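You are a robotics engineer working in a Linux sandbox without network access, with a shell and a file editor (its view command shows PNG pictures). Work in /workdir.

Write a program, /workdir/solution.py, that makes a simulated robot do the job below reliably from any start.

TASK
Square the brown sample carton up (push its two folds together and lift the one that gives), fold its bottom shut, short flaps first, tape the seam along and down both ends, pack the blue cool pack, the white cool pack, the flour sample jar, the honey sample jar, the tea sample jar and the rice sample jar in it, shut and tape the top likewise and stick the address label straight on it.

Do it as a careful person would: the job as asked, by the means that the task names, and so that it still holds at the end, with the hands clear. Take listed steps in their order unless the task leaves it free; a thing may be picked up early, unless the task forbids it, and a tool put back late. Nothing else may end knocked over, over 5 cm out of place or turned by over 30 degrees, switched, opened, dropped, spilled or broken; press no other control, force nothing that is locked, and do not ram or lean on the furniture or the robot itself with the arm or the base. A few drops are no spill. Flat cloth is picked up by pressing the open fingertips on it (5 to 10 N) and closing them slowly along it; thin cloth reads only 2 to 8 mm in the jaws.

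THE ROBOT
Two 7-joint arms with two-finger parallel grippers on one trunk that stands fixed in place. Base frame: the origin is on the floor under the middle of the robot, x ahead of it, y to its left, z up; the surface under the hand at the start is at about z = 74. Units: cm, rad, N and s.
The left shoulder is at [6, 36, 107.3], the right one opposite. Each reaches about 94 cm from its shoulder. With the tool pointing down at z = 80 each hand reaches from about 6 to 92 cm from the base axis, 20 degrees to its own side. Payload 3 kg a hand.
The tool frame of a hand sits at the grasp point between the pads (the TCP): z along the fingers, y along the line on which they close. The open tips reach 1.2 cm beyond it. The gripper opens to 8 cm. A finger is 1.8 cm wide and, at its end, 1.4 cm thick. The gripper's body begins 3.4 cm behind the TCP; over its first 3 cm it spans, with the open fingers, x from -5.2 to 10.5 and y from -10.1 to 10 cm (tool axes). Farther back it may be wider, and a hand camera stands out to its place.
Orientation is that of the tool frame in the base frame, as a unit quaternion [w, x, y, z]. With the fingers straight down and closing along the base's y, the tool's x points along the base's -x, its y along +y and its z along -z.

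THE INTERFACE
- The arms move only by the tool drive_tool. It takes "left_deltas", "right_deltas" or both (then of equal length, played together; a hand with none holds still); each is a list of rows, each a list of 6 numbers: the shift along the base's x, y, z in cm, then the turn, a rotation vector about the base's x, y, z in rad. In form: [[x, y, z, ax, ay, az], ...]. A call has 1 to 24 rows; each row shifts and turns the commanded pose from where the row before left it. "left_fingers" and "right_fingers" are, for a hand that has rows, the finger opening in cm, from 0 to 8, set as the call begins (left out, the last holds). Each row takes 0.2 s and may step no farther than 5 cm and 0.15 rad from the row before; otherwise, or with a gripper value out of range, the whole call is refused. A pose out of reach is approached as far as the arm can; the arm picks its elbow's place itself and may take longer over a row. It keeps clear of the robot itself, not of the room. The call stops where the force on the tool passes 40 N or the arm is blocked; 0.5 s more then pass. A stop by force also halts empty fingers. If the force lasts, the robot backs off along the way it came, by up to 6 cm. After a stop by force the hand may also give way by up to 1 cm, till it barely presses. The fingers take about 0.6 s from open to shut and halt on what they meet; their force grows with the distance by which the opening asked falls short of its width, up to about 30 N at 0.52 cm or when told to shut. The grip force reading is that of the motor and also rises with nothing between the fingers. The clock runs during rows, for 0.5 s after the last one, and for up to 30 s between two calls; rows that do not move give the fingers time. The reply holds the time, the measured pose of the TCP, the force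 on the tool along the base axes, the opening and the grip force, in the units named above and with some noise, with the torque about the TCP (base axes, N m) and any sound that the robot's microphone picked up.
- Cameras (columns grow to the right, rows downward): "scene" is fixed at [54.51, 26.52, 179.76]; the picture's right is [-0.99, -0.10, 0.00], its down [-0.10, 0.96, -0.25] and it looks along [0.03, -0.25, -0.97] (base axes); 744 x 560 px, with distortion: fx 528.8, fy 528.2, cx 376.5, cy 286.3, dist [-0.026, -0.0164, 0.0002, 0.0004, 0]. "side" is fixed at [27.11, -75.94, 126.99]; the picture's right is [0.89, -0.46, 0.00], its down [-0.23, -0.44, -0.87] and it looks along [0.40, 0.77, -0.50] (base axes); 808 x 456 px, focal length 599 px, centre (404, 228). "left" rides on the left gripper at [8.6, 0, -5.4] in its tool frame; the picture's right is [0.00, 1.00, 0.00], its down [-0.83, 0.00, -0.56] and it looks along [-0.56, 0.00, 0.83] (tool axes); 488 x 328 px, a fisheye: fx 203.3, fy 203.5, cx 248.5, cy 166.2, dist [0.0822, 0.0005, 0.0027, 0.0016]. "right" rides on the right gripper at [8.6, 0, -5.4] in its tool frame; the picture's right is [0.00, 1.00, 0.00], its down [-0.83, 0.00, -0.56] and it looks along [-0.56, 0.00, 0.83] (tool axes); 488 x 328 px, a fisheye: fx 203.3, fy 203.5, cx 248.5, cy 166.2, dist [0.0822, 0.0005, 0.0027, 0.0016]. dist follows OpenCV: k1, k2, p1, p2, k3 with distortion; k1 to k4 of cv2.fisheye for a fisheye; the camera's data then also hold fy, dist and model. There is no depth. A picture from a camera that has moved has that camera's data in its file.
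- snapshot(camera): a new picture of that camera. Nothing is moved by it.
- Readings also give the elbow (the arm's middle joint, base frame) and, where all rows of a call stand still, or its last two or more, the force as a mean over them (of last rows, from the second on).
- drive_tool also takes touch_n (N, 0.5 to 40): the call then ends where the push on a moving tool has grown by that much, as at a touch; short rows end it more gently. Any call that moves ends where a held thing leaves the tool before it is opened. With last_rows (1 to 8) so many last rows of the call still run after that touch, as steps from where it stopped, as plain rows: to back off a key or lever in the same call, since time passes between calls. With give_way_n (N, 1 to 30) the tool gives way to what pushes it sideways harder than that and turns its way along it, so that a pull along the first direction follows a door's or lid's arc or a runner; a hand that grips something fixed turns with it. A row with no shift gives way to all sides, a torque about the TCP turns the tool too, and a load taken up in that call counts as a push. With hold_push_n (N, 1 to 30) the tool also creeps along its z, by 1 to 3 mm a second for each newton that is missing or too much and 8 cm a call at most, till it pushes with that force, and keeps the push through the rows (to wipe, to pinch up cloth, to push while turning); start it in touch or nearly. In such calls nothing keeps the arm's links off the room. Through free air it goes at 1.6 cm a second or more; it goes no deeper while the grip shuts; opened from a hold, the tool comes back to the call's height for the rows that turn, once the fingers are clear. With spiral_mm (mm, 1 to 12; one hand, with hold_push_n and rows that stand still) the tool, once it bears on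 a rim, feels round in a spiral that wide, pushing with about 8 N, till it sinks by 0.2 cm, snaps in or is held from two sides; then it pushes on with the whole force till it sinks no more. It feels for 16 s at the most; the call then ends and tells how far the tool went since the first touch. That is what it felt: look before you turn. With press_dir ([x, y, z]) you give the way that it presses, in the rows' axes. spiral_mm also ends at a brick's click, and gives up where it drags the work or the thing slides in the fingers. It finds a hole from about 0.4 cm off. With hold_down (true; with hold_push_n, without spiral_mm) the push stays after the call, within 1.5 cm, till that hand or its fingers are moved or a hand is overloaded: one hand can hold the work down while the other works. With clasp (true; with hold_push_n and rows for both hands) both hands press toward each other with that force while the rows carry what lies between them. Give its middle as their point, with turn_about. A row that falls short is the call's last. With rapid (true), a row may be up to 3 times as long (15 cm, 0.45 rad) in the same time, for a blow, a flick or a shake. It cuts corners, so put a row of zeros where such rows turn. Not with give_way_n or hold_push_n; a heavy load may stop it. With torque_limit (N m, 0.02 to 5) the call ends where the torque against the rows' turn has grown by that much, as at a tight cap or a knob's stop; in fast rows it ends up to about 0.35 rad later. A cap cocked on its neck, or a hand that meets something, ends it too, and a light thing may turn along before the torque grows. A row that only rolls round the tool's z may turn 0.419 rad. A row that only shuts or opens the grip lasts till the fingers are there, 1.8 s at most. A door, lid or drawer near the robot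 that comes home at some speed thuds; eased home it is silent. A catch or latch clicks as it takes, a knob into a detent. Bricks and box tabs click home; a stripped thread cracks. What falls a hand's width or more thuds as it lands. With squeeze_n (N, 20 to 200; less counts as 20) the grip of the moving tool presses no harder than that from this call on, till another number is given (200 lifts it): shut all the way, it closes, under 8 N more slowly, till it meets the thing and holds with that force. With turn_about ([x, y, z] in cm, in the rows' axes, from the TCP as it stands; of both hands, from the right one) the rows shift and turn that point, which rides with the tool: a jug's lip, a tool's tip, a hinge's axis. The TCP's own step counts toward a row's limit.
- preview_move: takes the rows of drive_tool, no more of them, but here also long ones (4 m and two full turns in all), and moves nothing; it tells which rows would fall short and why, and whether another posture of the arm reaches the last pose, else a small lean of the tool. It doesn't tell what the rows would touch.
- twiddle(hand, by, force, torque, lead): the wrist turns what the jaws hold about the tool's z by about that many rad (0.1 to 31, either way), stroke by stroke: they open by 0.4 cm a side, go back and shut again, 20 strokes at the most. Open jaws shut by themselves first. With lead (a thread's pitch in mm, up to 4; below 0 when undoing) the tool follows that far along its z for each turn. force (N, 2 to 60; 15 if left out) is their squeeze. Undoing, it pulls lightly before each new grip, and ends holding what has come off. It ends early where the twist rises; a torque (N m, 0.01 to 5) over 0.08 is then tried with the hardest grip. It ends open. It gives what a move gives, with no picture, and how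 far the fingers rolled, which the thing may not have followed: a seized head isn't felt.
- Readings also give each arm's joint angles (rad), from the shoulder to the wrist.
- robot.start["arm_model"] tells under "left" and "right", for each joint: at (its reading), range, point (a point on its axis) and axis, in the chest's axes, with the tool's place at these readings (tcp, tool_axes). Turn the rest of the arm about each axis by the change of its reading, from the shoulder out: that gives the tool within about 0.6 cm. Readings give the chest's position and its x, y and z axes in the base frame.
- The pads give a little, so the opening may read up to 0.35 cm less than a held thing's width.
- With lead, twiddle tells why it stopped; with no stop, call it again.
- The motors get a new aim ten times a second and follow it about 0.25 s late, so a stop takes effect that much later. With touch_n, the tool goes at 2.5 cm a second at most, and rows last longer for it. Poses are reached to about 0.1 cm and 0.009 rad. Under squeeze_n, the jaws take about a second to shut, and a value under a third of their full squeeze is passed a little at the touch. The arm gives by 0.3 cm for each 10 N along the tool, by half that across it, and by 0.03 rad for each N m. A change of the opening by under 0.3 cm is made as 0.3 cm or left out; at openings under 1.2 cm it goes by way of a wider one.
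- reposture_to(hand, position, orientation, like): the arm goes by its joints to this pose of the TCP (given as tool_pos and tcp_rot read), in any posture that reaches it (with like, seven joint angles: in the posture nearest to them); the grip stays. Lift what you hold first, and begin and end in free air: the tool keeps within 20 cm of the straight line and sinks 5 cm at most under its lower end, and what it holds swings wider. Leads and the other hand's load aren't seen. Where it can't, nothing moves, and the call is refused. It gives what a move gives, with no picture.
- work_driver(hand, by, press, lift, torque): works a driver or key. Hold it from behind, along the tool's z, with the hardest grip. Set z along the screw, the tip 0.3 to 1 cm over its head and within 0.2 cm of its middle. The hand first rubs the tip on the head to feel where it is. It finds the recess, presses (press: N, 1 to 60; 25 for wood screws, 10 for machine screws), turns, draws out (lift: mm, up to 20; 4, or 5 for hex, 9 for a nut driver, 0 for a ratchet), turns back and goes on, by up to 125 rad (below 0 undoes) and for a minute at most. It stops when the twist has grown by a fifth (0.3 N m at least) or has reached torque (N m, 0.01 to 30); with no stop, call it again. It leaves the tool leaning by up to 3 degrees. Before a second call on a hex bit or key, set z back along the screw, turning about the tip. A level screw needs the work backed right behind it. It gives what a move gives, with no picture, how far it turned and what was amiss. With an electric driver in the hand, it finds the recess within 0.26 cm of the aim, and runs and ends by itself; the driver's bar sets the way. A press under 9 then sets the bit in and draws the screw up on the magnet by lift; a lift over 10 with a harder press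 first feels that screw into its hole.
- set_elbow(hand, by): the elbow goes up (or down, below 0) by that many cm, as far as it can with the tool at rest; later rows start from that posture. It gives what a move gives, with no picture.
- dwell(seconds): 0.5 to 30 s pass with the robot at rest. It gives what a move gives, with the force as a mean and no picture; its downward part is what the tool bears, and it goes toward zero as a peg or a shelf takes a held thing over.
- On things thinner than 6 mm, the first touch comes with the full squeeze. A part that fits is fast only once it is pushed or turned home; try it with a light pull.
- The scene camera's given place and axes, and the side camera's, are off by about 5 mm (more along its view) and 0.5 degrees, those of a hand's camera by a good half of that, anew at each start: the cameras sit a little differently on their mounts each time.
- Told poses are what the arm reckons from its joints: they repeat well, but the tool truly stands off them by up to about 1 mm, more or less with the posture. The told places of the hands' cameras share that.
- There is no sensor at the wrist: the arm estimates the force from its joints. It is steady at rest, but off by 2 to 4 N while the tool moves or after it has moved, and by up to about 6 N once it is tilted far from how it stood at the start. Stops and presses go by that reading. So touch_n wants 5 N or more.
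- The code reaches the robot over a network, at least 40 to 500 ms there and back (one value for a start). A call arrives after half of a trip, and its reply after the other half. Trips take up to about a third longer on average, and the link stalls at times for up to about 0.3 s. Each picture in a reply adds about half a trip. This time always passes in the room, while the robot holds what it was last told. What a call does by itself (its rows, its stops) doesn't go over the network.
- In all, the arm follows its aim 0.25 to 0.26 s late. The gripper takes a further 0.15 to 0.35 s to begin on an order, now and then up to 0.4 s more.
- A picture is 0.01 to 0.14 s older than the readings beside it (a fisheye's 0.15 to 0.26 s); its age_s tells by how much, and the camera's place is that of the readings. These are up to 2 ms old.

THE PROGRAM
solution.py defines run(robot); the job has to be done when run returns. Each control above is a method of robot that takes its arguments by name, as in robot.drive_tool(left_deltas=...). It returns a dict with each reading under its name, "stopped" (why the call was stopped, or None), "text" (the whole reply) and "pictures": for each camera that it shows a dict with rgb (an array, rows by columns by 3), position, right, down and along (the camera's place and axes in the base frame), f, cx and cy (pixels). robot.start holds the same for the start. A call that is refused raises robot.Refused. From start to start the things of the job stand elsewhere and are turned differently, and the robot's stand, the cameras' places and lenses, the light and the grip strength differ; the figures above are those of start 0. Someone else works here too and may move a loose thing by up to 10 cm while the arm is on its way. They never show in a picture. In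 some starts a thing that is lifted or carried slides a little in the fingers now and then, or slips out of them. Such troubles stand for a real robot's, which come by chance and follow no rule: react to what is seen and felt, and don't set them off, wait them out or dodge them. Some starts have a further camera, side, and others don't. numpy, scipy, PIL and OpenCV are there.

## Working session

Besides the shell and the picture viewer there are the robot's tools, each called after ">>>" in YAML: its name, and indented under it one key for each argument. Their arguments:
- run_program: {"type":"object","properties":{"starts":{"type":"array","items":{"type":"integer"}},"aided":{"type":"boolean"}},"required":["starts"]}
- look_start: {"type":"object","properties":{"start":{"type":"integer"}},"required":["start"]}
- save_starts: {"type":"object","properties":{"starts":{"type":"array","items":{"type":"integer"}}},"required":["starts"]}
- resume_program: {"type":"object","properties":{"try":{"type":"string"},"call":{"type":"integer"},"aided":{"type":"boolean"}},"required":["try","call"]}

Start 0 reads:
t: 0.0
left_tool_pos: [43.43, 31.49, 98.78]
left_tcp_rot: [0.0, 0.001, 1.0, 0.0]
left_force: [0.0, 0.0, 0.0]
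left_wrist_torque: [0.0, 0.0, 0.0]
left_gripper_width: 8.0
left_gripper_force: 0.0
left_joint angles: [0.042, -0.405, 0.08, 2.723, 0.044, 0.824, 0.086]
left_elbow: [1.11, 35.51, 139.58]
right_tool_pos: [59.95, -14.41, 107.39]
right_tcp_rot: [0.0, 0.001, 1.0, 0.0]
right_force: [0.0, 0.0, 0.0]
right_wrist_torque: [0.0, 0.0, 0.0]
right_gripper_width: 8.0
right_gripper_force: 0.1
right_joint angles: [0.295, 0.099, 0.089, 1.937, -0.01, 1.107, 0.389]
right_elbow: [16.6, -32.0, 137.89]
chest position: [-0.02, -0.01, 107.3]
chest axes: [[1.0, -0.0002, 0.0], [0.0002, 1.0, 0.0], [0.0, 0.0, 1.0]]
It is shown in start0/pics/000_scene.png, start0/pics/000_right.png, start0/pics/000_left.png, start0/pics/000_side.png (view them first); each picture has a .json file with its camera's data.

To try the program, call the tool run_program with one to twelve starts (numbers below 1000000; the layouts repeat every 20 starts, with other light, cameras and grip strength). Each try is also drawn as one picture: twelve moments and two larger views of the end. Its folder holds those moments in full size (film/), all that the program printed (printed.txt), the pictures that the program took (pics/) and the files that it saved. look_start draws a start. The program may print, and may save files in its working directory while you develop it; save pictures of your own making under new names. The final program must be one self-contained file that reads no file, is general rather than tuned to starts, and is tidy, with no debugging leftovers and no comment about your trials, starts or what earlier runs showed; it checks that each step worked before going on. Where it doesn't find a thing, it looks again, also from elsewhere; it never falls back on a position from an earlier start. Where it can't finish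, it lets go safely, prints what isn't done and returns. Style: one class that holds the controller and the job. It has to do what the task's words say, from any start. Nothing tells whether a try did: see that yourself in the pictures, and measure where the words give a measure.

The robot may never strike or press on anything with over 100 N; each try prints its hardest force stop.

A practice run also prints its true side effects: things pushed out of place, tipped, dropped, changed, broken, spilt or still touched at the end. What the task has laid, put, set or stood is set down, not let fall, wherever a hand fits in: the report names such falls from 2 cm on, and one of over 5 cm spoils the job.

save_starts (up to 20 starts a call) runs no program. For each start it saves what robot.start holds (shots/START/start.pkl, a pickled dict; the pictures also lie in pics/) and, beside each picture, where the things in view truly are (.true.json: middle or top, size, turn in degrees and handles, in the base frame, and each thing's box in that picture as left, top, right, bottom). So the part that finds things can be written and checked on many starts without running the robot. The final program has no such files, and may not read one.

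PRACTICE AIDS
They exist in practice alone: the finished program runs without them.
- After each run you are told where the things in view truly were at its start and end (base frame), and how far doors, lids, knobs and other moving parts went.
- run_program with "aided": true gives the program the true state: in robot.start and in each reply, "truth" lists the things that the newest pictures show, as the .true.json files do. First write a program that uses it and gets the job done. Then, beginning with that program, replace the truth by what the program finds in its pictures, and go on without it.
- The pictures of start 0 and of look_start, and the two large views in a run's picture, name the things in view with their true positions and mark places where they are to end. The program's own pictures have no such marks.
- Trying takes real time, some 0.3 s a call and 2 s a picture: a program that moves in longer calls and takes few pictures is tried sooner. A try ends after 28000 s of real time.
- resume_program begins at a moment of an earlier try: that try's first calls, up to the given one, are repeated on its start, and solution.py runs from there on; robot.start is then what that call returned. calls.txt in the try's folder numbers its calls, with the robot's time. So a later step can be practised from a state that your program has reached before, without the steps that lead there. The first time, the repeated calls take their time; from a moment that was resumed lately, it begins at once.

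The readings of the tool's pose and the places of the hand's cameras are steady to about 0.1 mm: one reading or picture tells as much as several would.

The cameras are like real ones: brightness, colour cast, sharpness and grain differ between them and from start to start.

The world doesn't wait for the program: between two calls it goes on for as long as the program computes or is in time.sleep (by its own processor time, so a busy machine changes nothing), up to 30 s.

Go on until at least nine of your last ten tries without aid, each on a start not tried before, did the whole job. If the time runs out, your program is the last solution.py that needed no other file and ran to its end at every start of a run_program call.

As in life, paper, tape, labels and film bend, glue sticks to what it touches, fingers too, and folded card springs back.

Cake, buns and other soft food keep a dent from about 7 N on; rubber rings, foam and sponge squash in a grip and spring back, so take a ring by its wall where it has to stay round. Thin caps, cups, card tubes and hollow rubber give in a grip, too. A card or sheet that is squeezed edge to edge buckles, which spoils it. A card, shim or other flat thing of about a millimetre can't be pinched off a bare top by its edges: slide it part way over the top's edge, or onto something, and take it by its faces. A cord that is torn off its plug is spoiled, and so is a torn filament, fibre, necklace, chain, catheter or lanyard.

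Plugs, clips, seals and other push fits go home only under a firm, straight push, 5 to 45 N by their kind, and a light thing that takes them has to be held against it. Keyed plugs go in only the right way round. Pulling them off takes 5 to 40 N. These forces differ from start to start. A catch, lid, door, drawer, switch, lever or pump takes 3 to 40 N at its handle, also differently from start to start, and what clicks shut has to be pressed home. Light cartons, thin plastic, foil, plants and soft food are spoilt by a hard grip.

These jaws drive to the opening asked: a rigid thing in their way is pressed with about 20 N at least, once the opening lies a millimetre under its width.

```bash
cd /workdir; ls -laR . | head -60; nproc; free -g; python3 -c "import cv2, scipy, numpy; print(cv2.__version__, scipy.__version__, numpy.__version__)"
```

```text
.:
total 16
drwxr-xr-x  4 agent agent 4096 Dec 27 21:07 .
drwxr-xr-x 22 root  root  4096 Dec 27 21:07 ..
drwxr-xr-x  2 agent agent 4096 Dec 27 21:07 pics
drwxr-xr-x  3 agent agent 4096 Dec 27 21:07 start0

./pics:
total 8
drwxr-xr-x 2 agent agent 4096 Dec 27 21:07 .
drwxr-xr-x 4 agent agent 4096 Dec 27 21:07 ..

./start0:
total 12
drwxr-xr-x 3 agent agent 4096 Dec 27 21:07 .
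drwxr-xr-x 4 agent agent 4096 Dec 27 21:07 ..
drwxr-xr-x 2 agent agent 4096 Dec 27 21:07 pics

./start0/pics:
total 1624
drwxr-xr-x 2 agent agent   4096 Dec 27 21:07 .
drwxr-xr-x 3 agent agent   4096 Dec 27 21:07 ..
-rw-r--r-- 1 agent agent    270 Jan  1  1970 000_left.json
-rw-r--r-- 1 agent agent 210361 Jan  1  1970 000_left.png
-rw-r--r-- 1 agent agent    270 Jan  1  1970 000_right.json
-rw-r--r-- 1 agent agent 226873 Jan  1  1970 000_right.png
-rw-r--r-- 1 agent agent    271 Jan  1  1970 000_scene.json
-rw-r--r-- 1 agent agent 631434 Jan  1  1970 000_scene.png
-rw-r--r-- 1 agent agent    197 Jan  1  1970 000_side.json
-rw-r--r-- 1 agent agent 557443 Jan  1  1970 000_side.png
2
               total        used        free      shared  buff/cache   available
Mem:               3           0           3           0           0           3
Swap:              0           0           0
4.12.0 1.16.1 2.3.5
```

View /workdir/start0/pics/000_scene.png

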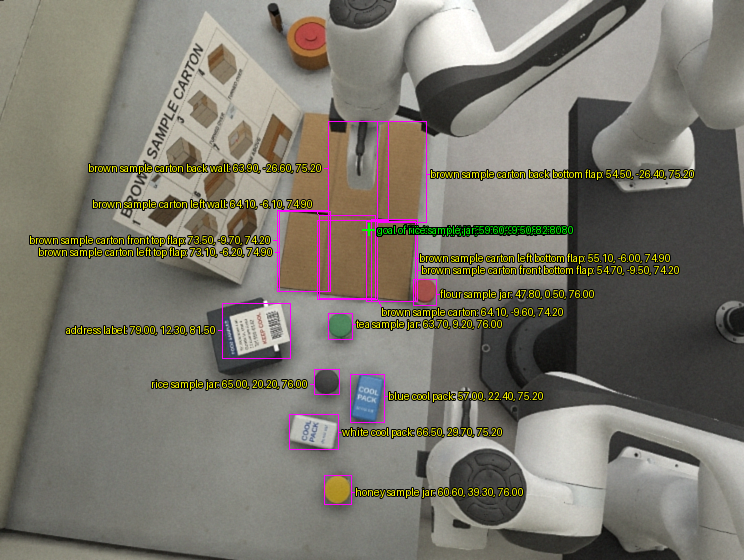

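View /workdir/start0/pics/000_side.png

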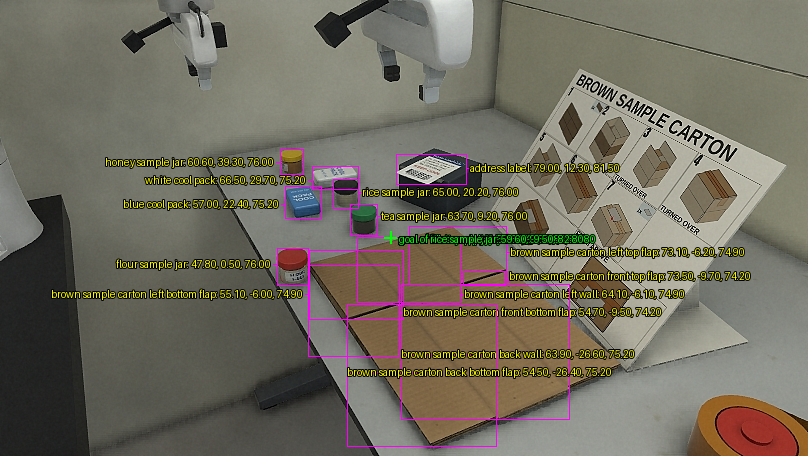

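View /workdir/start0/pics/000_left.png

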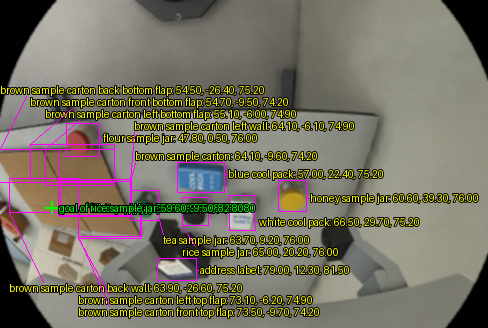

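View /workdir/start0/pics/000_right.png

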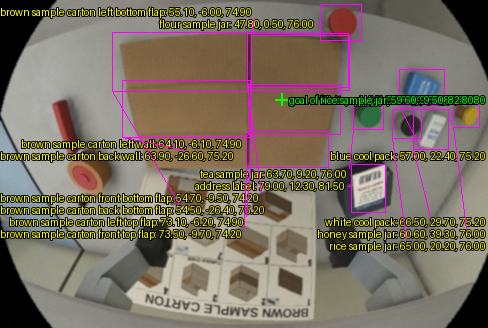

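>>> save_starts:
  starts: [0,1,2,3,4,5,6,7,8,9,10,11,12,13,14,15,16,17,18,19]

```text
shots/0: start.pkl, pics/000_scene.true.json, pics/000_right.true.json, pics/000_left.true.json, pics/000_side.true.json
shots/1: start.pkl, pics/000_scene.true.json, pics/000_right.true.json, pics/000_left.true.json, pics/000_side.true.json
shots/2: start.pkl, pics/000_scene.true.json, pics/000_right.true.json, pics/000_left.true.json, pics/000_side.true.json
shots/3: start.pkl, pics/000_scene.true.json, pics/000_right.true.json, pics/000_left.true.json, pics/000_side.true.json
shots/4: start.pkl, pics/000_scene.true.json, pics/000_right.true.json, pics/000_left.true.json, pics/000_side.true.json
shots/5: start.pkl, pics/000_scene.true.json, pics/000_right.true.json, pics/000_left.true.json, pics/000_side.true.json
shots/6: start.pkl, pics/000_scene.true.json, pics/000_right.true.json, pics/000_left.true.json, pics/000_side.true.json
shots/7: start.pkl, pics/000_scene.true.json, pics/000_right.true.json, pics/000_left.true.json, pics/000_side.true.json
shots/8: start.pkl, pics/000_scene.true.json, pics/000_right.true.json, pics/000_left.true.json, pics/000_side.true.json
shots/9: start.pkl, pics/000_scene.true.json, pics/000_right.true.json, pics/000_left.true.json, pics/000_side.true.json
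shots/10: start.pkl, pics/000_scene.true.json, pics/000_right.true.json, pics/000_left.true.json, pics/000_side.true.json
shots/11: start.pkl, pics/000_scene.true.json, pics/000_right.true.json, pics/000_left.true.json, pics/000_side.true.json
shots/12: start.pkl, pics/000_scene.true.json, pics/000_right.true.json, pics/000_left.true.json, pics/000_side.true.json
shots/13: start.pkl, pics/000_scene.true.json, pics/000_right.true.json, pics/000_left.true.json, pics/000_side.true.json
shots/14: start.pkl, pics/000_scene.true.json, pics/000_right.true.json, pics/000_left.true.json, pics/000_side.true.json
shots/15: start.pkl, pics/000_scene.true.json, pics/000_right.true.json, pics/000_left.true.json, pics/000_side.true.json
shots/16: start.pkl, pics/000_scene.true.json, pics/000_right.true.json, pics/000_left.true.json, pics/000_side.true.json
shots/17: start.pkl, pics/000_scene.true.json, pics/000_right.true.json, pics/000_left.true.json, pics/000_side.true.json
shots/18: start.pkl, pics/000_scene.true.json, pics/000_right.true.json, pics/000_left.true.json, pics/000_side.true.json
shots/19: start.pkl, pics/000_scene.true.json, pics/000_right.true.json, pics/000_left.true.json, pics/000_side.true.json
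```

```bash
cd /workdir; cat start0/pics/*.json; ls -R shots | head -50
```

```text
{"position": [34.81, 31.43, 104.23], "right": [0.0016, 1.0, -0.0019], "down": [0.8276, -0.0003, 0.5613], "along": [0.5613, -0.0025, -0.8276], "f": 203.3, "cx": 248.5, "cy": 166.2, "fy": 203.5, "dist": [0.0822, 0.0005, 0.0027, 0.0016], "model": "fisheye", "age_s": 0.231}{"position": [51.42, -14.38, 112.78], "right": [0.0015, 1.0, -0.002], "down": [0.8274, -0.0002, 0.5617], "along": [0.5617, -0.0025, -0.8274], "f": 203.3, "cx": 248.5, "cy": 166.2, "fy": 203.5, "dist": [0.0822, 0.0005, 0.0027, 0.0016], "model": "fisheye", "age_s": 0.173}{"position": [54.51, 26.52, 179.76], "right": [-0.9949, -0.101, 0.0], "down": [-0.0979, 0.964, -0.2472], "along": [0.025, -0.2459, -0.969], "f": 528.8, "cx": 376.5, "cy": 286.3, "fy": 528.2, "dist": [-0.026, -0.0164, 0.0002, 0.0004, 0], "model": "radial", "age_s": 0.022}{"position": [27.11, -75.94, 126.99], "right": [0.8868, -0.4621, 0.0], "down": [-0.2312, -0.4438, -0.8658], "along": [0.4001, 0.7678, -0.5004], "f": 598.9, "cx": 404.0, "cy": 228.0, "age_s": 0.024}shots:
0
1
10
11
12
13
14
15
16
17
18
19
2
3
4
5
6
7
8
9

shots/0:
pics
start.pkl

shots/0/pics:
000_left.json
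000_left.png
000_left.true.json
000_right.json
000_right.png
000_right.true.json
000_scene.json
000_scene.png
000_scene.true.json
000_side.json
000_side.png
000_side.true.json

shots/1:
pics
start.pkl

shots/1/pics:
000_left.json
000_left.png
000_left.true.json
000_right.json
000_right.png
```

```bash
cd /workdir; python3 -c "
import json
for c in ['scene','right','side']:
    d=json.load(open(f'shots/0/pics/000_{c}.true.json'))
    print(c, type(d))
    for x in (d if isinstance(d,list) else d.items()): print('  ',x)
"; python3 -c "
import pickle
d=pickle.load(open('/workdir/shots/0/start.pkl','rb'))
for k,v in d.items():
    if k=='pictures':
        for c,p in v.items(): print(c,{kk:(vv if kk!='rgb' else vv.shape) for kk,vv in p.items()})
    else: print(k,':',v)
"
```

```text
scene <class 'dict'>
   ('time_s', 0.0)
   ('things', [{'name': 'brown sample carton', 'centre': [64.1, -9.6, 74.2], 'size': [24.0, 10.1, 0.4], 'yaw': -91.0, 'tilt': 0, 'foot_top_z': [74.0, 74.3], 'box': [317, 220, 377, 299]}, {'name': 'blue cool pack', 'centre': [57.0, 22.4, 75.2], 'size': [5.0, 8.5, 2.4], 'yaw': 174.0, 'tilt': 0, 'foot_top_z': [74.0, 76.4], 'box': [350, 374, 384, 422]}, {'name': 'brown sample carton inside', 'top': [59.6, -9.5, 82.8], 'size': [22.8, 15.8], 'yaw': -91.0}, {'name': 'white cool pack', 'centre': [66.5, 29.7, 75.2], 'size': [5.0, 8.5, 2.4], 'yaw': -96.0, 'tilt': 0, 'foot_top_z': [74.0, 76.4], 'box': [289, 414, 338, 449]}, {'name': 'flour sample jar', 'centre': [47.8, 0.5, 76.0], 'size': [4.7, 4.7, 4.1], 'yaw': 0.0, 'tilt': 0, 'foot_top_z': [74.0, 78.1], 'box': [413, 279, 436, 305]}, {'name': 'honey sample jar', 'centre': [60.6, 39.3, 76.0], 'size': [4.7, 4.7, 4.1], 'yaw': -96.0, 'tilt': 0, 'foot_top_z': [74.0, 78.1], 'box': [324, 475, 351, 504]}, {'name': 'tea sample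 jar', 'centre': [63.7, 9.2, 76.0], 'size': [4.7, 4.7, 4.1], 'yaw': -168.0, 'tilt': 0, 'foot_top_z': [74.0, 78.1], 'box': [328, 313, 352, 339]}, {'name': 'rice sample jar', 'centre': [65.0, 20.2, 76.0], 'size': [4.7, 4.7, 4.1], 'yaw': 169.0, 'tilt': 0, 'foot_top_z': [74.0, 78.1], 'box': [314, 369, 339, 394]}, {'name': 'address label', 'centre': [79.0, 12.3, 81.5], 'size': [7.6, 11.4, 0.0], 'yaw': -68.0, 'tilt': 0, 'foot_top_z': [81.4, 81.6], 'box': [222, 303, 290, 358]}, {'name': 'brown sample carton left wall', 'centre': [64.1, -6.1, 74.9], 'moves': 'turns', 'axis': [-1.0, 0.01, 0.0], 'pivot': [64.0, -14.6, 75.0], 'now': 2.0, 'shut_open': [90.0, 0.0], 'box': [319, 215, 375, 298]}, {'name': 'brown sample carton left bottom flap', 'centre': [55.1, -6.0, 74.9], 'handles': [[51.6, -8.6, 75.0]], 'moves': 'turns', 'axis': [-0.01, -1.0, 0.03], 'pivot': [59.4, -6.0, 74.9], 'now': 0.0, 'shut_open': [90.0, 0.0], 'box': [366, 221, 415, 301]}, {'name': 'brown sample carton front bottom flap', 'centre': [54.7, -9.5, 74.2], 'handles': [[51.3, -5.5, 74.2]], 'moves': 'turns', 'axis': [0.01, 1.0, 0.0], 'pivot': [59.0, -9.5, 74.2], 'now': 0.0, 'shut_open': [90.0, 0.0], 'box': [371, 219, 417, 301]}, {'name': 'brown sample carton back wall', 'centre': [63.9, -26.6, 75.2], 'moves': 'turns', 'axis': [-1.0, 0.01, 0.0], 'pivot': [63.7, -38.6, 75.0], 'now': 178.0, 'shut_open': [90.0, 0.0], 'box': [328, 121, 388, 220]}, {'name': 'brown sample carton back bottom flap', 'centre': [54.5, -26.4, 75.2], 'handles': [[51.0, -30.3, 75.2]], 'moves': 'turns', 'axis': [-0.01, -1.0, 0.0], 'pivot': [58.8, -26.5, 75.2], 'now': 0.0, 'shut_open': [90.0, 0.0], 'box': [377, 121, 426, 222]}, {'name': 'brown sample carton left top flap', 'centre': [73.1, -6.2, 74.9], 'handles': [[76.6, -6.2, 74.9]], 'moves': 'turns',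 'axis': [0.01, 1.0, -0.03], 'pivot': [68.8, -6.1, 74.9], 'now': 0.0, 'shut_open': [90.0, 0.0], 'box': [279, 211, 330, 291]}, {'name': 'brown sample carton front top flap', 'centre': [73.5, -9.7, 74.2], 'handles': [[76.9, -9.7, 74.2]], 'moves': 'turns', 'axis': [-0.01, -1.0, 0.0], 'pivot': [69.1, -9.6, 74.2], 'now': 0.0, 'shut_open': [90.0, 0.0], 'box': [277, 210, 328, 291]}])
right <class 'dict'>
   ('time_s', 0.0)
   ('things', [{'name': 'brown sample carton', 'centre': [64.1, -9.6, 74.2], 'size': [24.0, 10.1, 0.4], 'yaw': -91.0, 'tilt': 0, 'foot_top_z': [74.0, 74.3]}, {'name': 'blue cool pack', 'centre': [57.0, 22.4, 75.2], 'size': [5.0, 8.5, 2.4], 'yaw': 174.0, 'tilt': 0, 'foot_top_z': [74.0, 76.4], 'box': [399, 69, 444, 105]}, {'name': 'brown sample carton inside', 'top': [59.6, -9.5, 82.8], 'size': [22.8, 15.8], 'yaw': -91.0}, {'name': 'white cool pack', 'centre': [66.5, 29.7, 75.2], 'size': [5.0, 8.5, 2.4], 'yaw': -96.0, 'tilt': 0, 'foot_top_z': [74.0, 76.4], 'box': [413, 109, 448, 149]}, {'name': 'flour sample jar', 'centre': [47.8, 0.5, 76.0], 'size': [4.7, 4.7, 4.1], 'yaw': 0.0, 'tilt': 0, 'foot_top_z': [74.0, 78.1], 'box': [320, 4, 361, 40]}, {'name': 'honey sample jar', 'centre': [60.6, 39.3, 76.0], 'size': [4.7, 4.7, 4.1], 'yaw': -96.0, 'tilt': 0, 'foot_top_z': [74.0, 78.1], 'box': [453, 100, 479, 127]}, {'name': 'tea sample jar', 'centre': [63.7, 9.2, 76.0], 'size': [4.7, 4.7, 4.1], 'yaw': -168.0, 'tilt': 0, 'foot_top_z': [74.0, 78.1], 'box': [353, 99, 383, 129]}, {'name': 'rice sample jar', 'centre': [65.0, 20.2, 76.0], 'size': [4.7, 4.7, 4.1], 'yaw': 169.0, 'tilt': 0, 'foot_top_z': [74.0, 78.1], 'box': [392, 109, 421, 138]}, {'name': 'address label', 'centre': [79.0, 12.3, 81.5], 'size': [7.6, 11.4, 0.0], 'yaw': -68.0, 'tilt': 0, 'foot_top_z': [81.4, 81.6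], 'box': [351, 164, 385, 212]}, {'name': 'brown sample carton left wall', 'centre': [64.1, -6.1, 74.9], 'moves': 'turns', 'axis': [-1.0, 0.01, 0.0], 'pivot': [64.0, -14.6, 75.0], 'now': 2.0, 'shut_open': [90.0, 0.0], 'box': [248, 84, 340, 134]}, {'name': 'brown sample carton left bottom flap', 'centre': [55.1, -6.0, 74.9], 'handles': [[51.6, -8.6, 75.0]], 'moves': 'turns', 'axis': [-0.01, -1.0, 0.03], 'pivot': [59.4, -6.0, 74.9], 'now': 0.0, 'shut_open': [90.0, 0.0], 'box': [251, 35, 349, 90]}, {'name': 'brown sample carton front bottom flap', 'centre': [54.7, -9.5, 74.2], 'handles': [[51.3, -5.5, 74.2]], 'moves': 'turns', 'axis': [0.01, 1.0, 0.0], 'pivot': [59.0, -9.5, 74.2], 'now': 0.0, 'shut_open': [90.0, 0.0], 'box': [247, 33, 348, 87]}, {'name': 'brown sample carton back wall', 'centre': [63.9, -26.6, 75.2], 'moves': 'turns', 'axis': [-1.0, 0.01, 0.0], 'pivot': [63.7, -38.6, 75.0], 'now': 178.0, 'shut_open': [90.0, 0.0], 'box': [122, 80, 250, 137]}, {'name': 'brown sample carton back bottom flap', 'centre': [54.5, -26.4, 75.2], 'handles': [[51.0, -30.3, 75.2]], 'moves': 'turns', 'axis': [-0.01, -1.0, 0.0], 'pivot': [58.8, -26.5, 75.2], 'now': 0.0, 'shut_open': [90.0, 0.0], 'box': [112, 32, 247, 91]}, {'name': 'brown sample carton left top flap', 'centre': [73.1, -6.2, 74.9], 'handles': [[76.6, -6.2, 74.9]], 'moves': 'turns', 'axis': [0.01, 1.0, -0.03], 'pivot': [68.8, -6.1, 74.9], 'now': 0.0, 'shut_open': [90.0, 0.0], 'box': [250, 131, 328, 167]}, {'name': 'brown sample carton front top flap', 'centre': [73.5, -9.7, 74.2], 'handles': [[76.9, -9.7, 74.2]], 'moves': 'turns', 'axis': [-0.01, -1.0, 0.0], 'pivot': [69.1, -9.6, 74.2], 'now': 0.0, 'shut_open': [90.0, 0.0], 'box': [246, 132, 250, 166]}])
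side <class 'dict'>
   ('time_s', 0.0)
   ('things', [{'name': 'brown sample carton', 'centre': [64.1, -9.6, 74.2], 'size': [24.0, 10.1, 0.4], 'yaw': -91.0, 'tilt': 0, 'foot_top_z': [74.0, 74.3]}, {'name': 'blue cool pack', 'centre': [57.0, 22.4, 75.2], 'size': [5.0, 8.5, 2.4], 'yaw': 174.0, 'tilt': 0, 'foot_top_z': [74.0, 76.4], 'box': [285, 186, 321, 218]}, {'name': 'brown sample carton inside', 'top': [59.6, -9.5, 82.8], 'size': [22.8, 15.8], 'yaw': -91.0}, {'name': 'white cool pack', 'centre': [66.5, 29.7, 75.2], 'size': [5.0, 8.5, 2.4], 'yaw': -96.0, 'tilt': 0, 'foot_top_z': [74.0, 76.4], 'box': [312, 166, 358, 189]}, {'name': 'flour sample jar', 'centre': [47.8, 0.5, 76.0], 'size': [4.7, 4.7, 4.1], 'yaw': 0.0, 'tilt': 0, 'foot_top_z': [74.0, 78.1], 'box': [277, 248, 308, 285]}, {'name': 'honey sample jar', 'centre': [60.6, 39.3, 76.0], 'size': [4.7, 4.7, 4.1], 'yaw': -96.0, 'tilt': 0, 'foot_top_z': [74.0, 78.1], 'box': [280, 149, 303, 174]}, {'name': 'tea sample jar', 'centre': [63.7, 9.2, 76.0], 'size': [4.7, 4.7, 4.1], 'yaw': -168.0, 'tilt': 0, 'foot_top_z': [74.0, 78.1], 'box': [350, 204, 377, 235]}, {'name': 'rice sample jar', 'centre': [65.0, 20.2, 76.0], 'size': [4.7, 4.7, 4.1], 'yaw': 169.0, 'tilt': 0, 'foot_top_z': [74.0, 78.1], 'box': [333, 179, 358, 208]}, {'name': 'address label', 'centre': [79.0, 12.3, 81.5], 'size': [7.6, 11.4, 0.0], 'yaw': -68.0, 'tilt': 0, 'foot_top_z': [81.4, 81.6], 'box': [396, 154, 466, 184]}, {'name': 'brown sample carton left wall', 'centre': [64.1, -6.1, 74.9], 'moves': 'turns', 'axis': [-1.0, 0.01, 0.0], 'pivot': [64.0, -14.6, 75.0], 'now': 2.0, 'shut_open': [90.0, 0.0], 'box': [357, 237, 460, 302]}, {'name': 'brown sample carton left bottom flap', 'centre': [55.1, -6.0, 74.9], 'handles': [[51.6, -8.6, 75.0]], 'moves': 'turns',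 'axis': [-0.01, -1.0, 0.03], 'pivot': [59.4, -6.0, 74.9], 'now': 0.0, 'shut_open': [90.0, 0.0], 'box': [309, 250, 403, 319]}, {'name': 'brown sample carton front bottom flap', 'centre': [54.7, -9.5, 74.2], 'handles': [[51.3, -5.5, 74.2]], 'moves': 'turns', 'axis': [0.01, 1.0, 0.0], 'pivot': [59.0, -9.5, 74.2], 'now': 0.0, 'shut_open': [90.0, 0.0], 'box': [308, 265, 399, 356]}, {'name': 'brown sample carton back wall', 'centre': [63.9, -26.6, 75.2], 'moves': 'turns', 'axis': [-1.0, 0.01, 0.0], 'pivot': [63.7, -38.6, 75.0], 'now': 178.0, 'shut_open': [90.0, 0.0], 'box': [401, 284, 569, 419]}, {'name': 'brown sample carton back bottom flap', 'centre': [54.5, -26.4, 75.2], 'handles': [[51.0, -30.3, 75.2]], 'moves': 'turns', 'axis': [-0.01, -1.0, 0.0], 'pivot': [58.8, -26.5, 75.2], 'now': 0.0, 'shut_open': [90.0, 0.0], 'box': [347, 304, 496, 446]}, {'name': 'brown sample carton left top flap', 'centre': [73.1, -6.2, 74.9], 'handles': [[76.6, -6.2, 74.9]], 'moves': 'turns', 'axis': [0.01, 1.0, -0.03], 'pivot': [68.8, -6.1, 74.9], 'now': 0.0, 'shut_open': [90.0, 0.0], 'box': [409, 226, 506, 284]}, {'name': 'brown sample carton front top flap', 'centre': [73.5, -9.7, 74.2], 'handles': [[76.9, -9.7, 74.2]], 'moves': 'turns', 'axis': [-0.01, -1.0, 0.0], 'pivot': [69.1, -9.6, 74.2], 'now': 0.0, 'shut_open': [90.0, 0.0], 'box': [463, 271, 505, 285]}])
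stopped : None
text : t: 0.0
left_tool_pos: [43.43, 31.49, 98.78]
left_tcp_rot: [0.0, 0.001, 1.0, 0.0]
left_force: [0.0, 0.0, 0.0]
left_wrist_torque: [0.0, 0.0, 0.0]
left_gripper_width: 8.0
left_gripper_force: 0.0
left_joint angles: [0.042, -0.405, 0.08, 2.723, 0.044, 0.824, 0.086]
left_elbow: [1.11, 35.51, 139.58]
right_tool_pos: [59.95, -14.41, 107.39]
right_tcp_rot: [0.0, 0.001, 1.0, 0.0]
right_force: [0.0, 0.0, 0.0]
right_wrist_torque: [0.0, 0.0, 0.0]
right_gripper_width: 8.0
right_gripper_force: 0.1
right_joint angles: [0.295, 0.099, 0.089, 1.937, -0.01, 1.107, 0.389]
right_elbow: [16.6, -32.0, 137.89]
chest position: [-0.02, -0.01, 107.3]
chest axes: [[1.0, -0.0002, 0.0], [0.0002, 1.0, 0.0], [0.0, 0.0, 1.0]]
t : 0.0
left_tool_pos : [43.43, 31.49, 98.78]
left_tcp_rot : [0.0, 0.001, 1.0, 0.0]
left_force : [0.0, 0.0, 0.0]
left_wrist_torque : [0.0, 0.0, 0.0]
left_gripper_width : 8.0
left_gripper_force : 0.0
left_joint angles : [0.042, -0.405, 0.08, 2.723, 0.044, 0.824, 0.086]
left_elbow : [1.11, 35.51, 139.58]
right_tool_pos : [59.95, -14.41, 107.39]
right_tcp_rot : [0.0, 0.001, 1.0, 0.0]
right_force : [0.0, 0.0, 0.0]
right_wrist_torque : [0.0, 0.0, 0.0]
right_gripper_width : 8.0
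right_gripper_force : 0.1
right_joint angles : [0.295, 0.099, 0.089, 1.937, -0.01, 1.107, 0.389]
right_elbow : [16.6, -32.0, 137.89]
chest position : [-0.02, -0.01, 107.3]
chest axes : [[1.0, -0.0002, 0.0], [0.0002, 1.0, 0.0], [0.0, 0.0, 1.0]]
scene {'position': array([ 54.51,  26.52, 179.76]), 'right': array([-0.9949, -0.101 ,  0.    ]), 'down': array([-0.0979,  0.964 , -0.2472]), 'along': array([ 0.025 , -0.2459, -0.969 ]), 'f': 528.8, 'cx': 376.5, 'cy': 286.3, 'fy': 528.2, 'dist': array([-0.026 , -0.0164,  0.0002,  0.0004,  0.    ]), 'model': 'radial', 'age_s': 0.022, 'rgb': (560, 744, 3)}
right {'position': array([ 51.42, -14.38, 112.78]), 'right': array([ 0.0015,  1.    , -0.002 ]), 'down': array([ 8.274e-01, -2.000e-04,  5.617e-01]), 'along': array([ 0.5617, -0.0025, -0.8274]), 'f': 203.3, 'cx': 248.5, 'cy': 166.2, 'fy': 203.5, 'dist': array([0.0822, 0.0005, 0.0027, 0.0016]), 'model': 'fisheye', 'age_s': 0.173, 'rgb': (328, 488, 3)}
left {'position': array([ 34.81,  31.43, 104.23]), 'right': array([ 0.0016,  1.    , -0.0019]), 'down': array([ 8.276e-01, -3.000e-04,  5.613e-01]), 'along': array([ 0.5613, -0.0025, -0.8276]), 'f': 203.3, 'cx': 248.5, 'cy': 166.2, 'fy': 203.5, 'dist': array([0.0822, 0.0005, 0.0027, 0.0016]), 'model': 'fisheye', 'age_s': 0.231, 'rgb': (328, 488, 3)}
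side {'position': array([ 27.11, -75.94, 126.99]), 'right': array([ 0.8868, -0.4621,  0.    ]), 'down': array([-0.2312, -0.4438, -0.8658]), 'along': array([ 0.4001,  0.7678, -0.5004]), 'f': 598.9, 'cx': 404.0, 'cy': 228.0, 'age_s': 0.024, 'rgb': (456, 808, 3)}
arm_model : {'left': {'at': [0.04171, -0.40527, 0.08098, 2.72324, 0.04363, 0.82327, 0.08587], 'range': [[-2.86234, 2.86234], [-1.72788, 1.72788], [-2.86234, 2.86234], [0.10472, 3.03687], [-2.86234, 2.86234], [-0.57596, 3.12414], [-3.64774, 2.07694]], 'point': [[6.0, 36.0, 0.0], [6.0, 36.0, 0.0], [-6.45, 36.52, 29.04], [1.08, 35.54, 32.28], [34.67, 32.26, 12.21], [34.67, 32.26, 12.21], [43.44, 31.5, 1.5]], 'axis': [[0.0, 0.0, -1.0], [0.0418, 0.9991, 0.0], [0.3939, -0.0165, -0.919], [0.1159, 0.9928, 0.0319], [-0.7304, 0.0634, 0.6801], [0.0864, 0.9963, 0.0], [0.0005, 0.0, 1.0]], 'slides': [False, False, False, False, False, False, False], 'tcp': [43.43, 31.5, -8.5], 'tool_axes': [[-1.0, 0.0007, 0.0005], [0.0007, 1.0, 0.0], [-0.0005, 0.0, -1.0]]}, 'right': {'at': [0.29461, 0.09861, 0.08901, 1.93749, -0.00977, 1.10584, 0.38851], 'range': [[-2.86234, 2.86234], [-1.72788, 1.72788], [-2.86234, 2.86234], [0.10472, 3.03687], [-2.86234, 2.86234], [-0.57596, 3.12414], [-3.64774, 2.07694]], 'point': [[6.0, -36.0, 0.0], [6.0, -36.0, 0.0], [8.98, -35.1, 31.45], [16.59, -32.02, 30.64], [51.82, -17.72, 20.79], [51.82, -17.72, 20.79], [59.97, -14.39, 10.09]], 'axis': [[0.0, 0.0, 1.0], [-0.2905, 0.9569, 0.0], [0.0942, 0.0286, 0.9951], [-0.374, 0.9274, 0.0088], [0.8275, 0.338, -0.4484], [-0.3781, 0.9258, 0.0], [-0.0001, 0.0, -1.0]], 'slides': [False, False, False, False, False, False, False], 'tcp': [59.96, -14.39, 0.09], 'tool_axes': [[-1.0, 0.0007, 0.0001], [0.0007, 1.0, 0.0], [-0.0001, 0.0, -1.0]]}}
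```

View /workdir/shots/0/pics/000_scene.png

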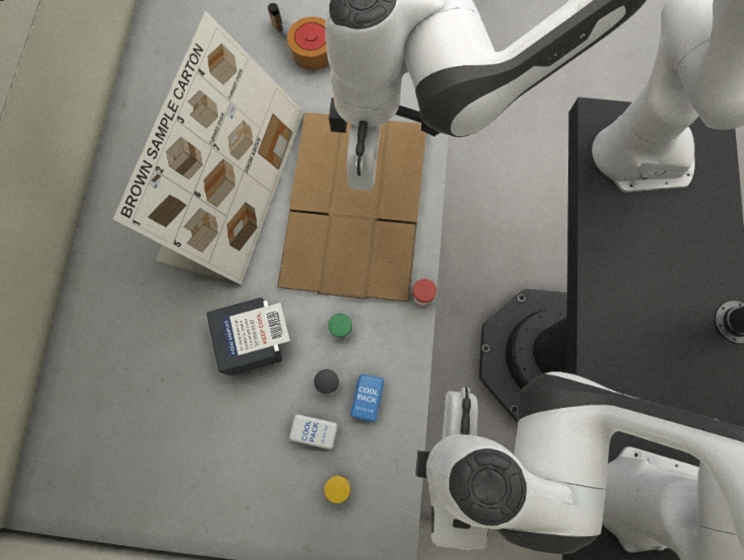

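```bash
cd /workdir; mkdir -p v; python3 -c "
from PIL import Image
import os
for g in range(0,20,6):
    W=Image.new('RGB',(744*3,560*2))
    for i in range(g,min(g+6,20)):
        im=Image.open(f'shots/{i}/pics/000_scene.png'); print(i, im.size, os.path.exists(f'shots/{i}/pics/000_side.png'))
        W.paste(im.resize((744,560)),(((i-g)%3)*744,((i-g)//3)*560))
    W.save(f'v/m{g}.png')
"
python3 -c "
import json,pickle
for i in range(20):
    th={}
    for c in ['scene','right','left','side']:
        try: d=json.load(open(f'/workdir/shots/{i}/pics/000_{c}.true.json'))
        except: continue
        for t in d['things']: th[t['name']]=t
    s=pickle.load(open(f'/workdir/shots/{i}/start.pkl','rb'))
    print(i, s['left_tool_pos'], s['right_tool_pos'], s['chest position'], list(s['pictures']), s['pictures']['scene']['position'])
    for n,t in th.items():
        if 'moves' in t: continue
        print('    ',n, t.get('centre',t.get('top')), t['size'], t['yaw'])
" | head -150
```

```text
0 (744, 560) True
1 (744, 560) True
2 (744, 560) True
3 (744, 560) True
4 (744, 560) True
5 (744, 560) True
6 (744, 560) True
7 (744, 560) True
8 (744, 560) True
9 (744, 560) True
10 (744, 560) True
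11 (744, 560) True
12 (744, 560) True
13 (744, 560) True
14 (744, 560) True
15 (744, 560) True
16 (744, 560) True
17 (744, 560) True
18 (744, 560) True
19 (744, 560) True
0 [43.43, 31.49, 98.78] [59.95, -14.41, 107.39] [-0.02, -0.01, 107.3] ['scene', 'right', 'left', 'side'] [ 54.51  26.52 179.76]
     brown sample carton [64.1, -9.6, 74.2] [24.0, 10.1, 0.4] -91.0
     blue cool pack [57.0, 22.4, 75.2] [5.0, 8.5, 2.4] 174.0
     brown sample carton inside [59.6, -9.5, 82.8] [22.8, 15.8] -91.0
     white cool pack [66.5, 29.7, 75.2] [5.0, 8.5, 2.4] -96.0
     flour sample jar [47.8, 0.5, 76.0] [4.7, 4.7, 4.1] 0.0
     honey sample jar [60.6, 39.3, 76.0] [4.7, 4.7, 4.1] -96.0
     tea sample jar [63.7, 9.2, 76.0] [4.7, 4.7, 4.1] -168.0
     rice sample jar [65.0, 20.2, 76.0] [4.7, 4.7, 4.1] 169.0
     address label [79.0, 12.3, 81.5] [7.6, 11.4, 0.0] -68.0
1 [41.46, 31.99, 105.12] [47.76, -8.23, 98.89] [0.0, 0.0, 107.3] ['scene', 'right', 'left', 'side'] [ 53.46   9.93 181.44]
     brown sample carton [51.8, -9.5, 74.2] [24.0, 10.1, 0.4] -62.0
     blue cool pack [36.6, 25.6, 75.2] [5.0, 8.5, 2.4] -78.0
     brown sample carton inside [47.9, -11.6, 82.8] [22.8, 15.8] -62.0
     white cool pack [62.6, 28.0, 75.2] [5.0, 8.5, 2.4] 106.0
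     flour sample jar [38.1, 9.5, 76.0] [4.7, 4.7, 4.1] -96.0
     honey sample jar [49.8, 10.3, 76.0] [4.7, 4.7, 4.1] -83.0
     tea sample jar [47.4, 18.5, 76.0] [4.7, 4.7, 4.1] 71.0
     rice sample jar [49.5, 37.9, 76.0] [4.7, 4.7, 4.1] 170.0
     address label [63.0, 12.1, 81.5] [7.6, 11.4, 0.0] -98.0
2 [51.21, 35.18, 102.95] [40.63, -5.74, 108.28] [-0.0, -0.0, 107.28] ['scene', 'right', 'left', 'side'] [ 61.47  18.76 185.77]
     brown sample carton [52.5, -5.7, 74.2] [24.0, 10.1, 0.4] -88.0
     blue cool pack [50.2, 21.9, 75.2] [5.0, 8.5, 2.4] -26.0
     brown sample carton inside [48.0, -5.8, 82.8] [22.8, 15.8] -88.0
     white cool pack [68.3, 32.2, 75.2] [5.0, 8.5, 2.4] 154.0
     flour sample jar [43.7, 13.0, 76.0] [4.7, 4.7, 4.1] -93.0
     honey sample jar [52.3, 36.8, 76.0] [4.7, 4.7, 4.1] -82.0
     tea sample jar [78.6, 5.1, 76.0] [4.7, 4.7, 4.1] -75.0
     rice sample jar [61.1, 12.6, 76.0] [4.7, 4.7, 4.1] 64.0
     address label [75.0, 18.3, 81.5] [7.6, 11.4, 0.0] -89.0
3 [54.95, 33.48, 104.3] [47.93, -7.42, 102.86] [-0.0, 0.0, 107.29] ['scene', 'right', 'left', 'side'] [ 86.53 -11.01 183.87]
     brown sample carton [51.5, -12.4, 74.2] [24.0, 10.1, 0.4] -85.0
     blue cool pack [37.8, 26.5, 75.2] [5.0, 8.5, 2.4] -98.0
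     brown sample carton inside [47.0, -12.7, 82.8] [22.8, 15.8] -85.0
     white cool pack [56.4, 29.9, 75.2] [5.0, 8.5, 2.4] -107.0
     flour sample jar [41.9, 7.2, 76.0] [4.7, 4.7, 4.1] -113.0
     honey sample jar [41.5, 15.2, 76.0] [4.7, 4.7, 4.1] 114.0
     tea sample jar [50.7, 9.7, 76.0] [4.7, 4.7, 4.1] -150.0
     rice sample jar [37.1, 36.2, 76.0] [4.7, 4.7, 4.1] 87.0
     address label [61.5, 14.2, 81.5] [7.6, 11.4, 0.0] -95.0
     label feeder [64.1, 14.0, 77.7] [12.0, 11.8, 7.5] -95.0
4 [41.1, 39.22, 98.84] [48.42, -3.02, 106.78] [-0.02, 0.01, 107.3] ['scene', 'right', 'left', 'side'] [ 45.59  37.62 178.15]
     brown sample carton [60.2, -4.5, 74.2] [24.0, 10.1, 0.4] -111.0
     blue cool pack [44.9, 25.4, 75.2] [5.0, 8.5, 2.4] 62.0
     brown sample carton inside [56.0, -2.9, 82.8] [22.8, 15.8] -111.0
     white cool pack [58.5, 39.0, 75.2] [5.0, 8.5, 2.4] 32.0
     flour sample jar [43.5, 8.2, 76.0] [4.7, 4.7, 4.1] 131.0
     honey sample jar [42.5, 41.1, 76.0] [4.7, 4.7, 4.1] -32.0
     tea sample jar [54.7, 15.8, 76.0] [4.7, 4.7, 4.1] -158.0
     rice sample jar [57.2, 25.0, 76.0] [4.7, 4.7, 4.1] -59.0
     address label [70.1, 21.8, 81.5] [7.6, 11.4, 0.0] -89.0
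5 [58.9, 30.85, 101.24] [67.97, -14.17, 98.78] [0.01, -0.0, 107.29] ['scene', 'right', 'left', 'side'] [ 74.76   6.92 182.81]
     brown sample carton [62.2, -9.3, 74.2] [24.0, 10.1, 0.4] -99.0
     blue cool pack [43.1, 29.0, 75.2] [5.0, 8.5, 2.4] 154.0
     brown sample carton inside [57.8, -8.6, 82.8] [22.8, 15.8] -99.0
     white cool pack [59.5, 38.8, 75.2] [5.0, 8.5, 2.4] 142.0
     flour sample jar [43.6, 9.7, 76.0] [4.7, 4.7, 4.1] -117.0
     honey sample jar [73.2, 26.4, 76.0] [4.7, 4.7, 4.1] -91.0
     tea sample jar [51.5, 10.1, 76.0] [4.7, 4.7, 4.1] 105.0
     rice sample jar [60.0, 23.6, 76.0] [4.7, 4.7, 4.1] -81.0
     address label [67.8, 15.6, 81.5] [7.6, 11.4, 0.0] -90.0
6 [54.37, 31.18, 99.46] [53.47, -18.79, 100.94] [-0.02, 0.01, 107.3] ['scene', 'right', 'left', 'side'] [  8.28 -17.41 213.77]
     brown sample carton [43.0, -12.3, 74.2] [24.0, 10.1, 0.4] -84.0
     blue cool pack [53.6, 31.8, 75.2] [5.0, 8.5, 2.4] -148.0
     brown sample carton inside [38.6, -12.7, 82.8] [22.8, 15.8] -84.0
     white cool pack [35.4, 30.0, 75.2] [5.0, 8.5, 2.4] -103.0
     flour sample jar [29.1, 2.9, 76.0] [4.7, 4.7, 4.1] 32.0
     honey sample jar [44.6, 6.3, 76.0] [4.7, 4.7, 4.1] -131.0
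     tea sample jar [28.9, 12.4, 76.0] [4.7, 4.7, 4.1] 73.0
     rice sample jar [32.7, 22.1, 76.0] [4.7, 4.7, 4.1] 178.0
     address label [56.3, 14.7, 81.5] [7.6, 11.4, 0.0] -92.0
     label feeder [58.9, 14.6, 77.7] [12.0, 11.8, 7.5] -92.0
     leaflet [77.1, -18.9, 87.3] [42.0, 19.3, 26.5] -98.0
7 [59.95, 29.82, 107.25] [40.64, -5.78, 108.65] [0.01, -0.0, 107.3] ['scene', 'right', 'left', 'side'] [ 45.85 -23.09 178.42]
     brown sample carton [64.0, -8.5, 74.2] [24.0, 10.1, 0.4] -90.0
     blue cool pack [54.0, 27.0, 75.2] [5.0, 8.5, 2.4] -87.0
     brown sample carton inside [59.5, -8.5, 82.8] [22.8, 15.8] -90.0
     white cool pack [67.1, 31.7, 75.2] [5.0, 8.5, 2.4] -27.0
     flour sample jar [52.2, 7.4, 76.0] [4.7, 4.7, 4.1] 173.0
     honey sample jar [63.2, 21.1, 76.0] [4.7, 4.7, 4.1] -79.0
     tea sample jar [47.6, 34.2, 76.0] [4.7, 4.7, 4.1] -93.0
     rice sample jar [74.1, 6.7, 76.0] [4.7, 4.7, 4.1] 87.0
     address label [77.0, 16.5, 81.5] [7.6, 11.4, 0.0] -90.0
     label feeder [79.6, 16.5, 77.7] [12.0, 11.8, 7.5] -90.0
8 [42.72, 38.04, 108.45] [62.76, -12.45, 104.48] [0.01, 0.01, 107.3] ['scene', 'right', 'left', 'side'] [ 43.45  17.71 182.33]
     brown sample carton [56.0, -2.4, 74.2] [24.0, 10.1, 0.4] -74.0
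     blue cool pack [47.9, 17.7, 75.2] [5.0, 8.5, 2.4] 35.0
     brown sample carton inside [51.7, -3.6, 82.8] [22.8, 15.8] -74.0
     white cool pack [56.0, 32.0, 75.2] [5.0, 8.5, 2.4] -94.0
     flour sample jar [71.2, 33.1, 76.0] [4.7, 4.7, 4.1] -133.0
     honey sample jar [59.3, 19.8, 76.0] [4.7, 4.7, 4.1] 86.0
     tea sample jar [47.0, 32.5, 76.0] [4.7, 4.7, 4.1] 23.0
     rice sample jar [53.3, 40.5, 76.0] [4.7, 4.7, 4.1] -62.0
     address label [71.5, 16.5, 81.5] [7.6, 11.4, 0.0] -65.0
9 [45.19, 26.4, 99.43] [47.95, -7.41, 101.51] [0.01, -0.0, 107.31] ['scene', 'right', 'left', 'side'] [ 75.56 -29.26 180.07]
     brown sample carton [59.0, -8.5, 74.2] [24.0, 10.1, 0.4] -90.0
     blue cool pack [45.9, 35.7, 75.2] [5.0, 8.5, 2.4] -120.0
     brown sample carton inside [54.5, -8.5, 82.8] [22.8, 15.8] -90.0
     white cool pack [57.3, 36.7, 75.2] [5.0, 8.5, 2.4] -44.0
     flour sample jar [48.5, 10.0, 76.0] [4.7, 4.7, 4.1] -102.0
     honey sample jar [44.9, 18.2, 76.0] [4.7, 4.7, 4.1] 13.0
     tea sample jar [57.0, 10.0, 76.0] [4.7, 4.7, 4.1] -75.0
     rice sample jar [44.9, 26.5, 76.0] [4.7, 4.7, 4.1] 106.0
     address label [72.0, 16.5, 81.5] [7.6, 11.4, 0.0] -90.0
10 [44.97, 30.92, 108.52] [57.03, -11.57, 106.35] [-0.0, 0.01, 107.29] ['scene', 'right', 'left', 'side'] [ 40.78   7.76 179.81]
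     blue cool pack [42.1, 32.5, 75.2] [5.0, 8.5, 2.4] 62.0
     brown sample carton inside [56.6, -2.3, 82.8] [22.8, 15.8] -97.0
     white cool pack [57.5, 37.9, 75.2] [5.0, 8.5, 2.4] 21.0
     flour sample jar [38.2, 15.4, 76.0] [4.7, 4.7, 4.1] -163.0
     honey sample jar [41.3, 24.0, 76.0] [4.7, 4.7, 4.1] 158.0
     tea sample jar [38.4, 3.3, 76.0] [4.7, 4.7, 4.1] 17.0
     rice sample jar [58.4, 23.1, 76.0] [4.7, 4.7, 4.1] -74.0
     address label [67.0, 21.5, 81.5] [7.6, 11.4, 0.0] -90.0
11 [55.9, 41.82, 104.4] [40.77, -4.85, 106.57] [-0.0, -0.0, 107.29] ['scene', 'right', 'left', 'side'] [ 38.57  11.08 180.79]
     brown sample carton [54.0, -6.9, 74.2] [24.0, 10.1, 0.4] -89.0
     blue cool pack [45.4, 40.4, 75.2] [5.0, 8.5, 2.4] -150.0
     brown sample carton inside [49.5, -7.0, 82.8] [22.8, 15.8] -89.0
     white cool pack [62.3, 34.3, 75.2] [5.0, 8.5, 2.4] -65.0
     flour sample jar [35.4, 3.8, 76.0] [4.7, 4.7, 4.1] -161.0
     honey sample jar [38.6, 15.9, 76.0] [4.7, 4.7, 4.1] -65.0
     tea sample jar [48.3, 11.6, 76.0] [4.7, 4.7, 4.1] -144.0
     rice sample jar [49.7, 21.3, 76.0] [4.7, 4.7, 4.1] 166.0
     address label [63.5, 20.4, 81.5] [7.6, 11.4, 0.0] -88.0
     label feeder [66.1, 20.5, 77.7] [12.0, 11.8, 7.5] -88.0
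12 [52.42, 27.54, 102.2] [65.81, -11.77, 105.78] [0.01, -0.01, 107.3] ['scene', 'right', 'left', 'side'] [ 27.41   6.02 214.45]
     brown sample carton [59.0, -8.5, 74.2] [24.0, 10.1, 0.4] -90.0
     blue cool pack [51.0, 21.5, 75.2] [5.0, 8.5, 2.4] 58.0
     brown sample carton inside [54.5, -8.5, 82.8] [22.8, 15.8] -90.0
     white cool pack [67.6, 32.5, 75.2] [5.0, 8.5, 2.4] 92.0
     flour sample jar [50.7, 12.0, 76.0] [4.7, 4.7, 4.1] -178.0
     honey sample jar [56.4, 34.5, 76.0] [4.7, 4.7, 4.1] 139.0
     tea sample jar [61.7, 8.4, 76.0] [4.7, 4.7, 4.1] 8.0
     rice sample jar [62.0, 24.7, 76.0] [4.7, 4.7, 4.1] -114.0
     address label [72.0, 16.5, 81.5] [7.6, 11.4, 0.0] -90.0
     label feeder [74.6, 16.5, 77.7] [12.0, 11.8, 7.5] -90.0
13 [47.54, 35.59, 103.47] [47.92, -7.67, 101.48] [-0.0, -0.0, 107.3] ['scene', 'right', 'left', 'side'] [ 71.46  -7.47 182.78]
     brown sample carton [52.1, -3.8, 74.2] [24.0, 10.1, 0.4] -106.0
     blue cool pack [36.4, 37.3, 75.2] [5.0, 8.5, 2.4] -161.0
     brown sample carton inside [47.8, -2.6, 82.8] [22.8, 15.8] -106.0
     white cool pack [48.2, 31.8, 75.2] [5.0, 8.5, 2.4] 47.0
     flour sample jar [45.3, 15.9, 76.0] [4.7, 4.7, 4.1] 37.0
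     honey sample jar [35.3, 14.3, 76.0] [4.7, 4.7, 4.1] 147.0
     tea sample jar [54.0, 20.5, 76.0] [4.7, 4.7, 4.1] 178.0
     rice sample jar [35.6, 24.7, 76.0] [4.7, 4.7, 4.1] 118.0
     address label [63.4, 23.7, 81.5] [7.6, 11.4, 0.0] -68.0
14 [42.89, 38.4, 103.75] [48.34, -4.19, 104.05] [0.0, -0.0, 107.3] ['scene', 'right', 'left', 'side'] [ 55.64  12.48 184.1 ]
     brown sample carton [57.4, -4.8, 74.2] [24.0, 10.1, 0.4] -75.0
     blue cool pack [37.0, 25.8, 75.2] [5.0, 8.5, 2.4] 110.0
     brown sample carton inside [53.1, -5.9, 82.8] [22.8, 15.8] -75.0
     white cool pack [58.1, 35.1, 75.2] [5.0, 8.5, 2.4] 52.0
```

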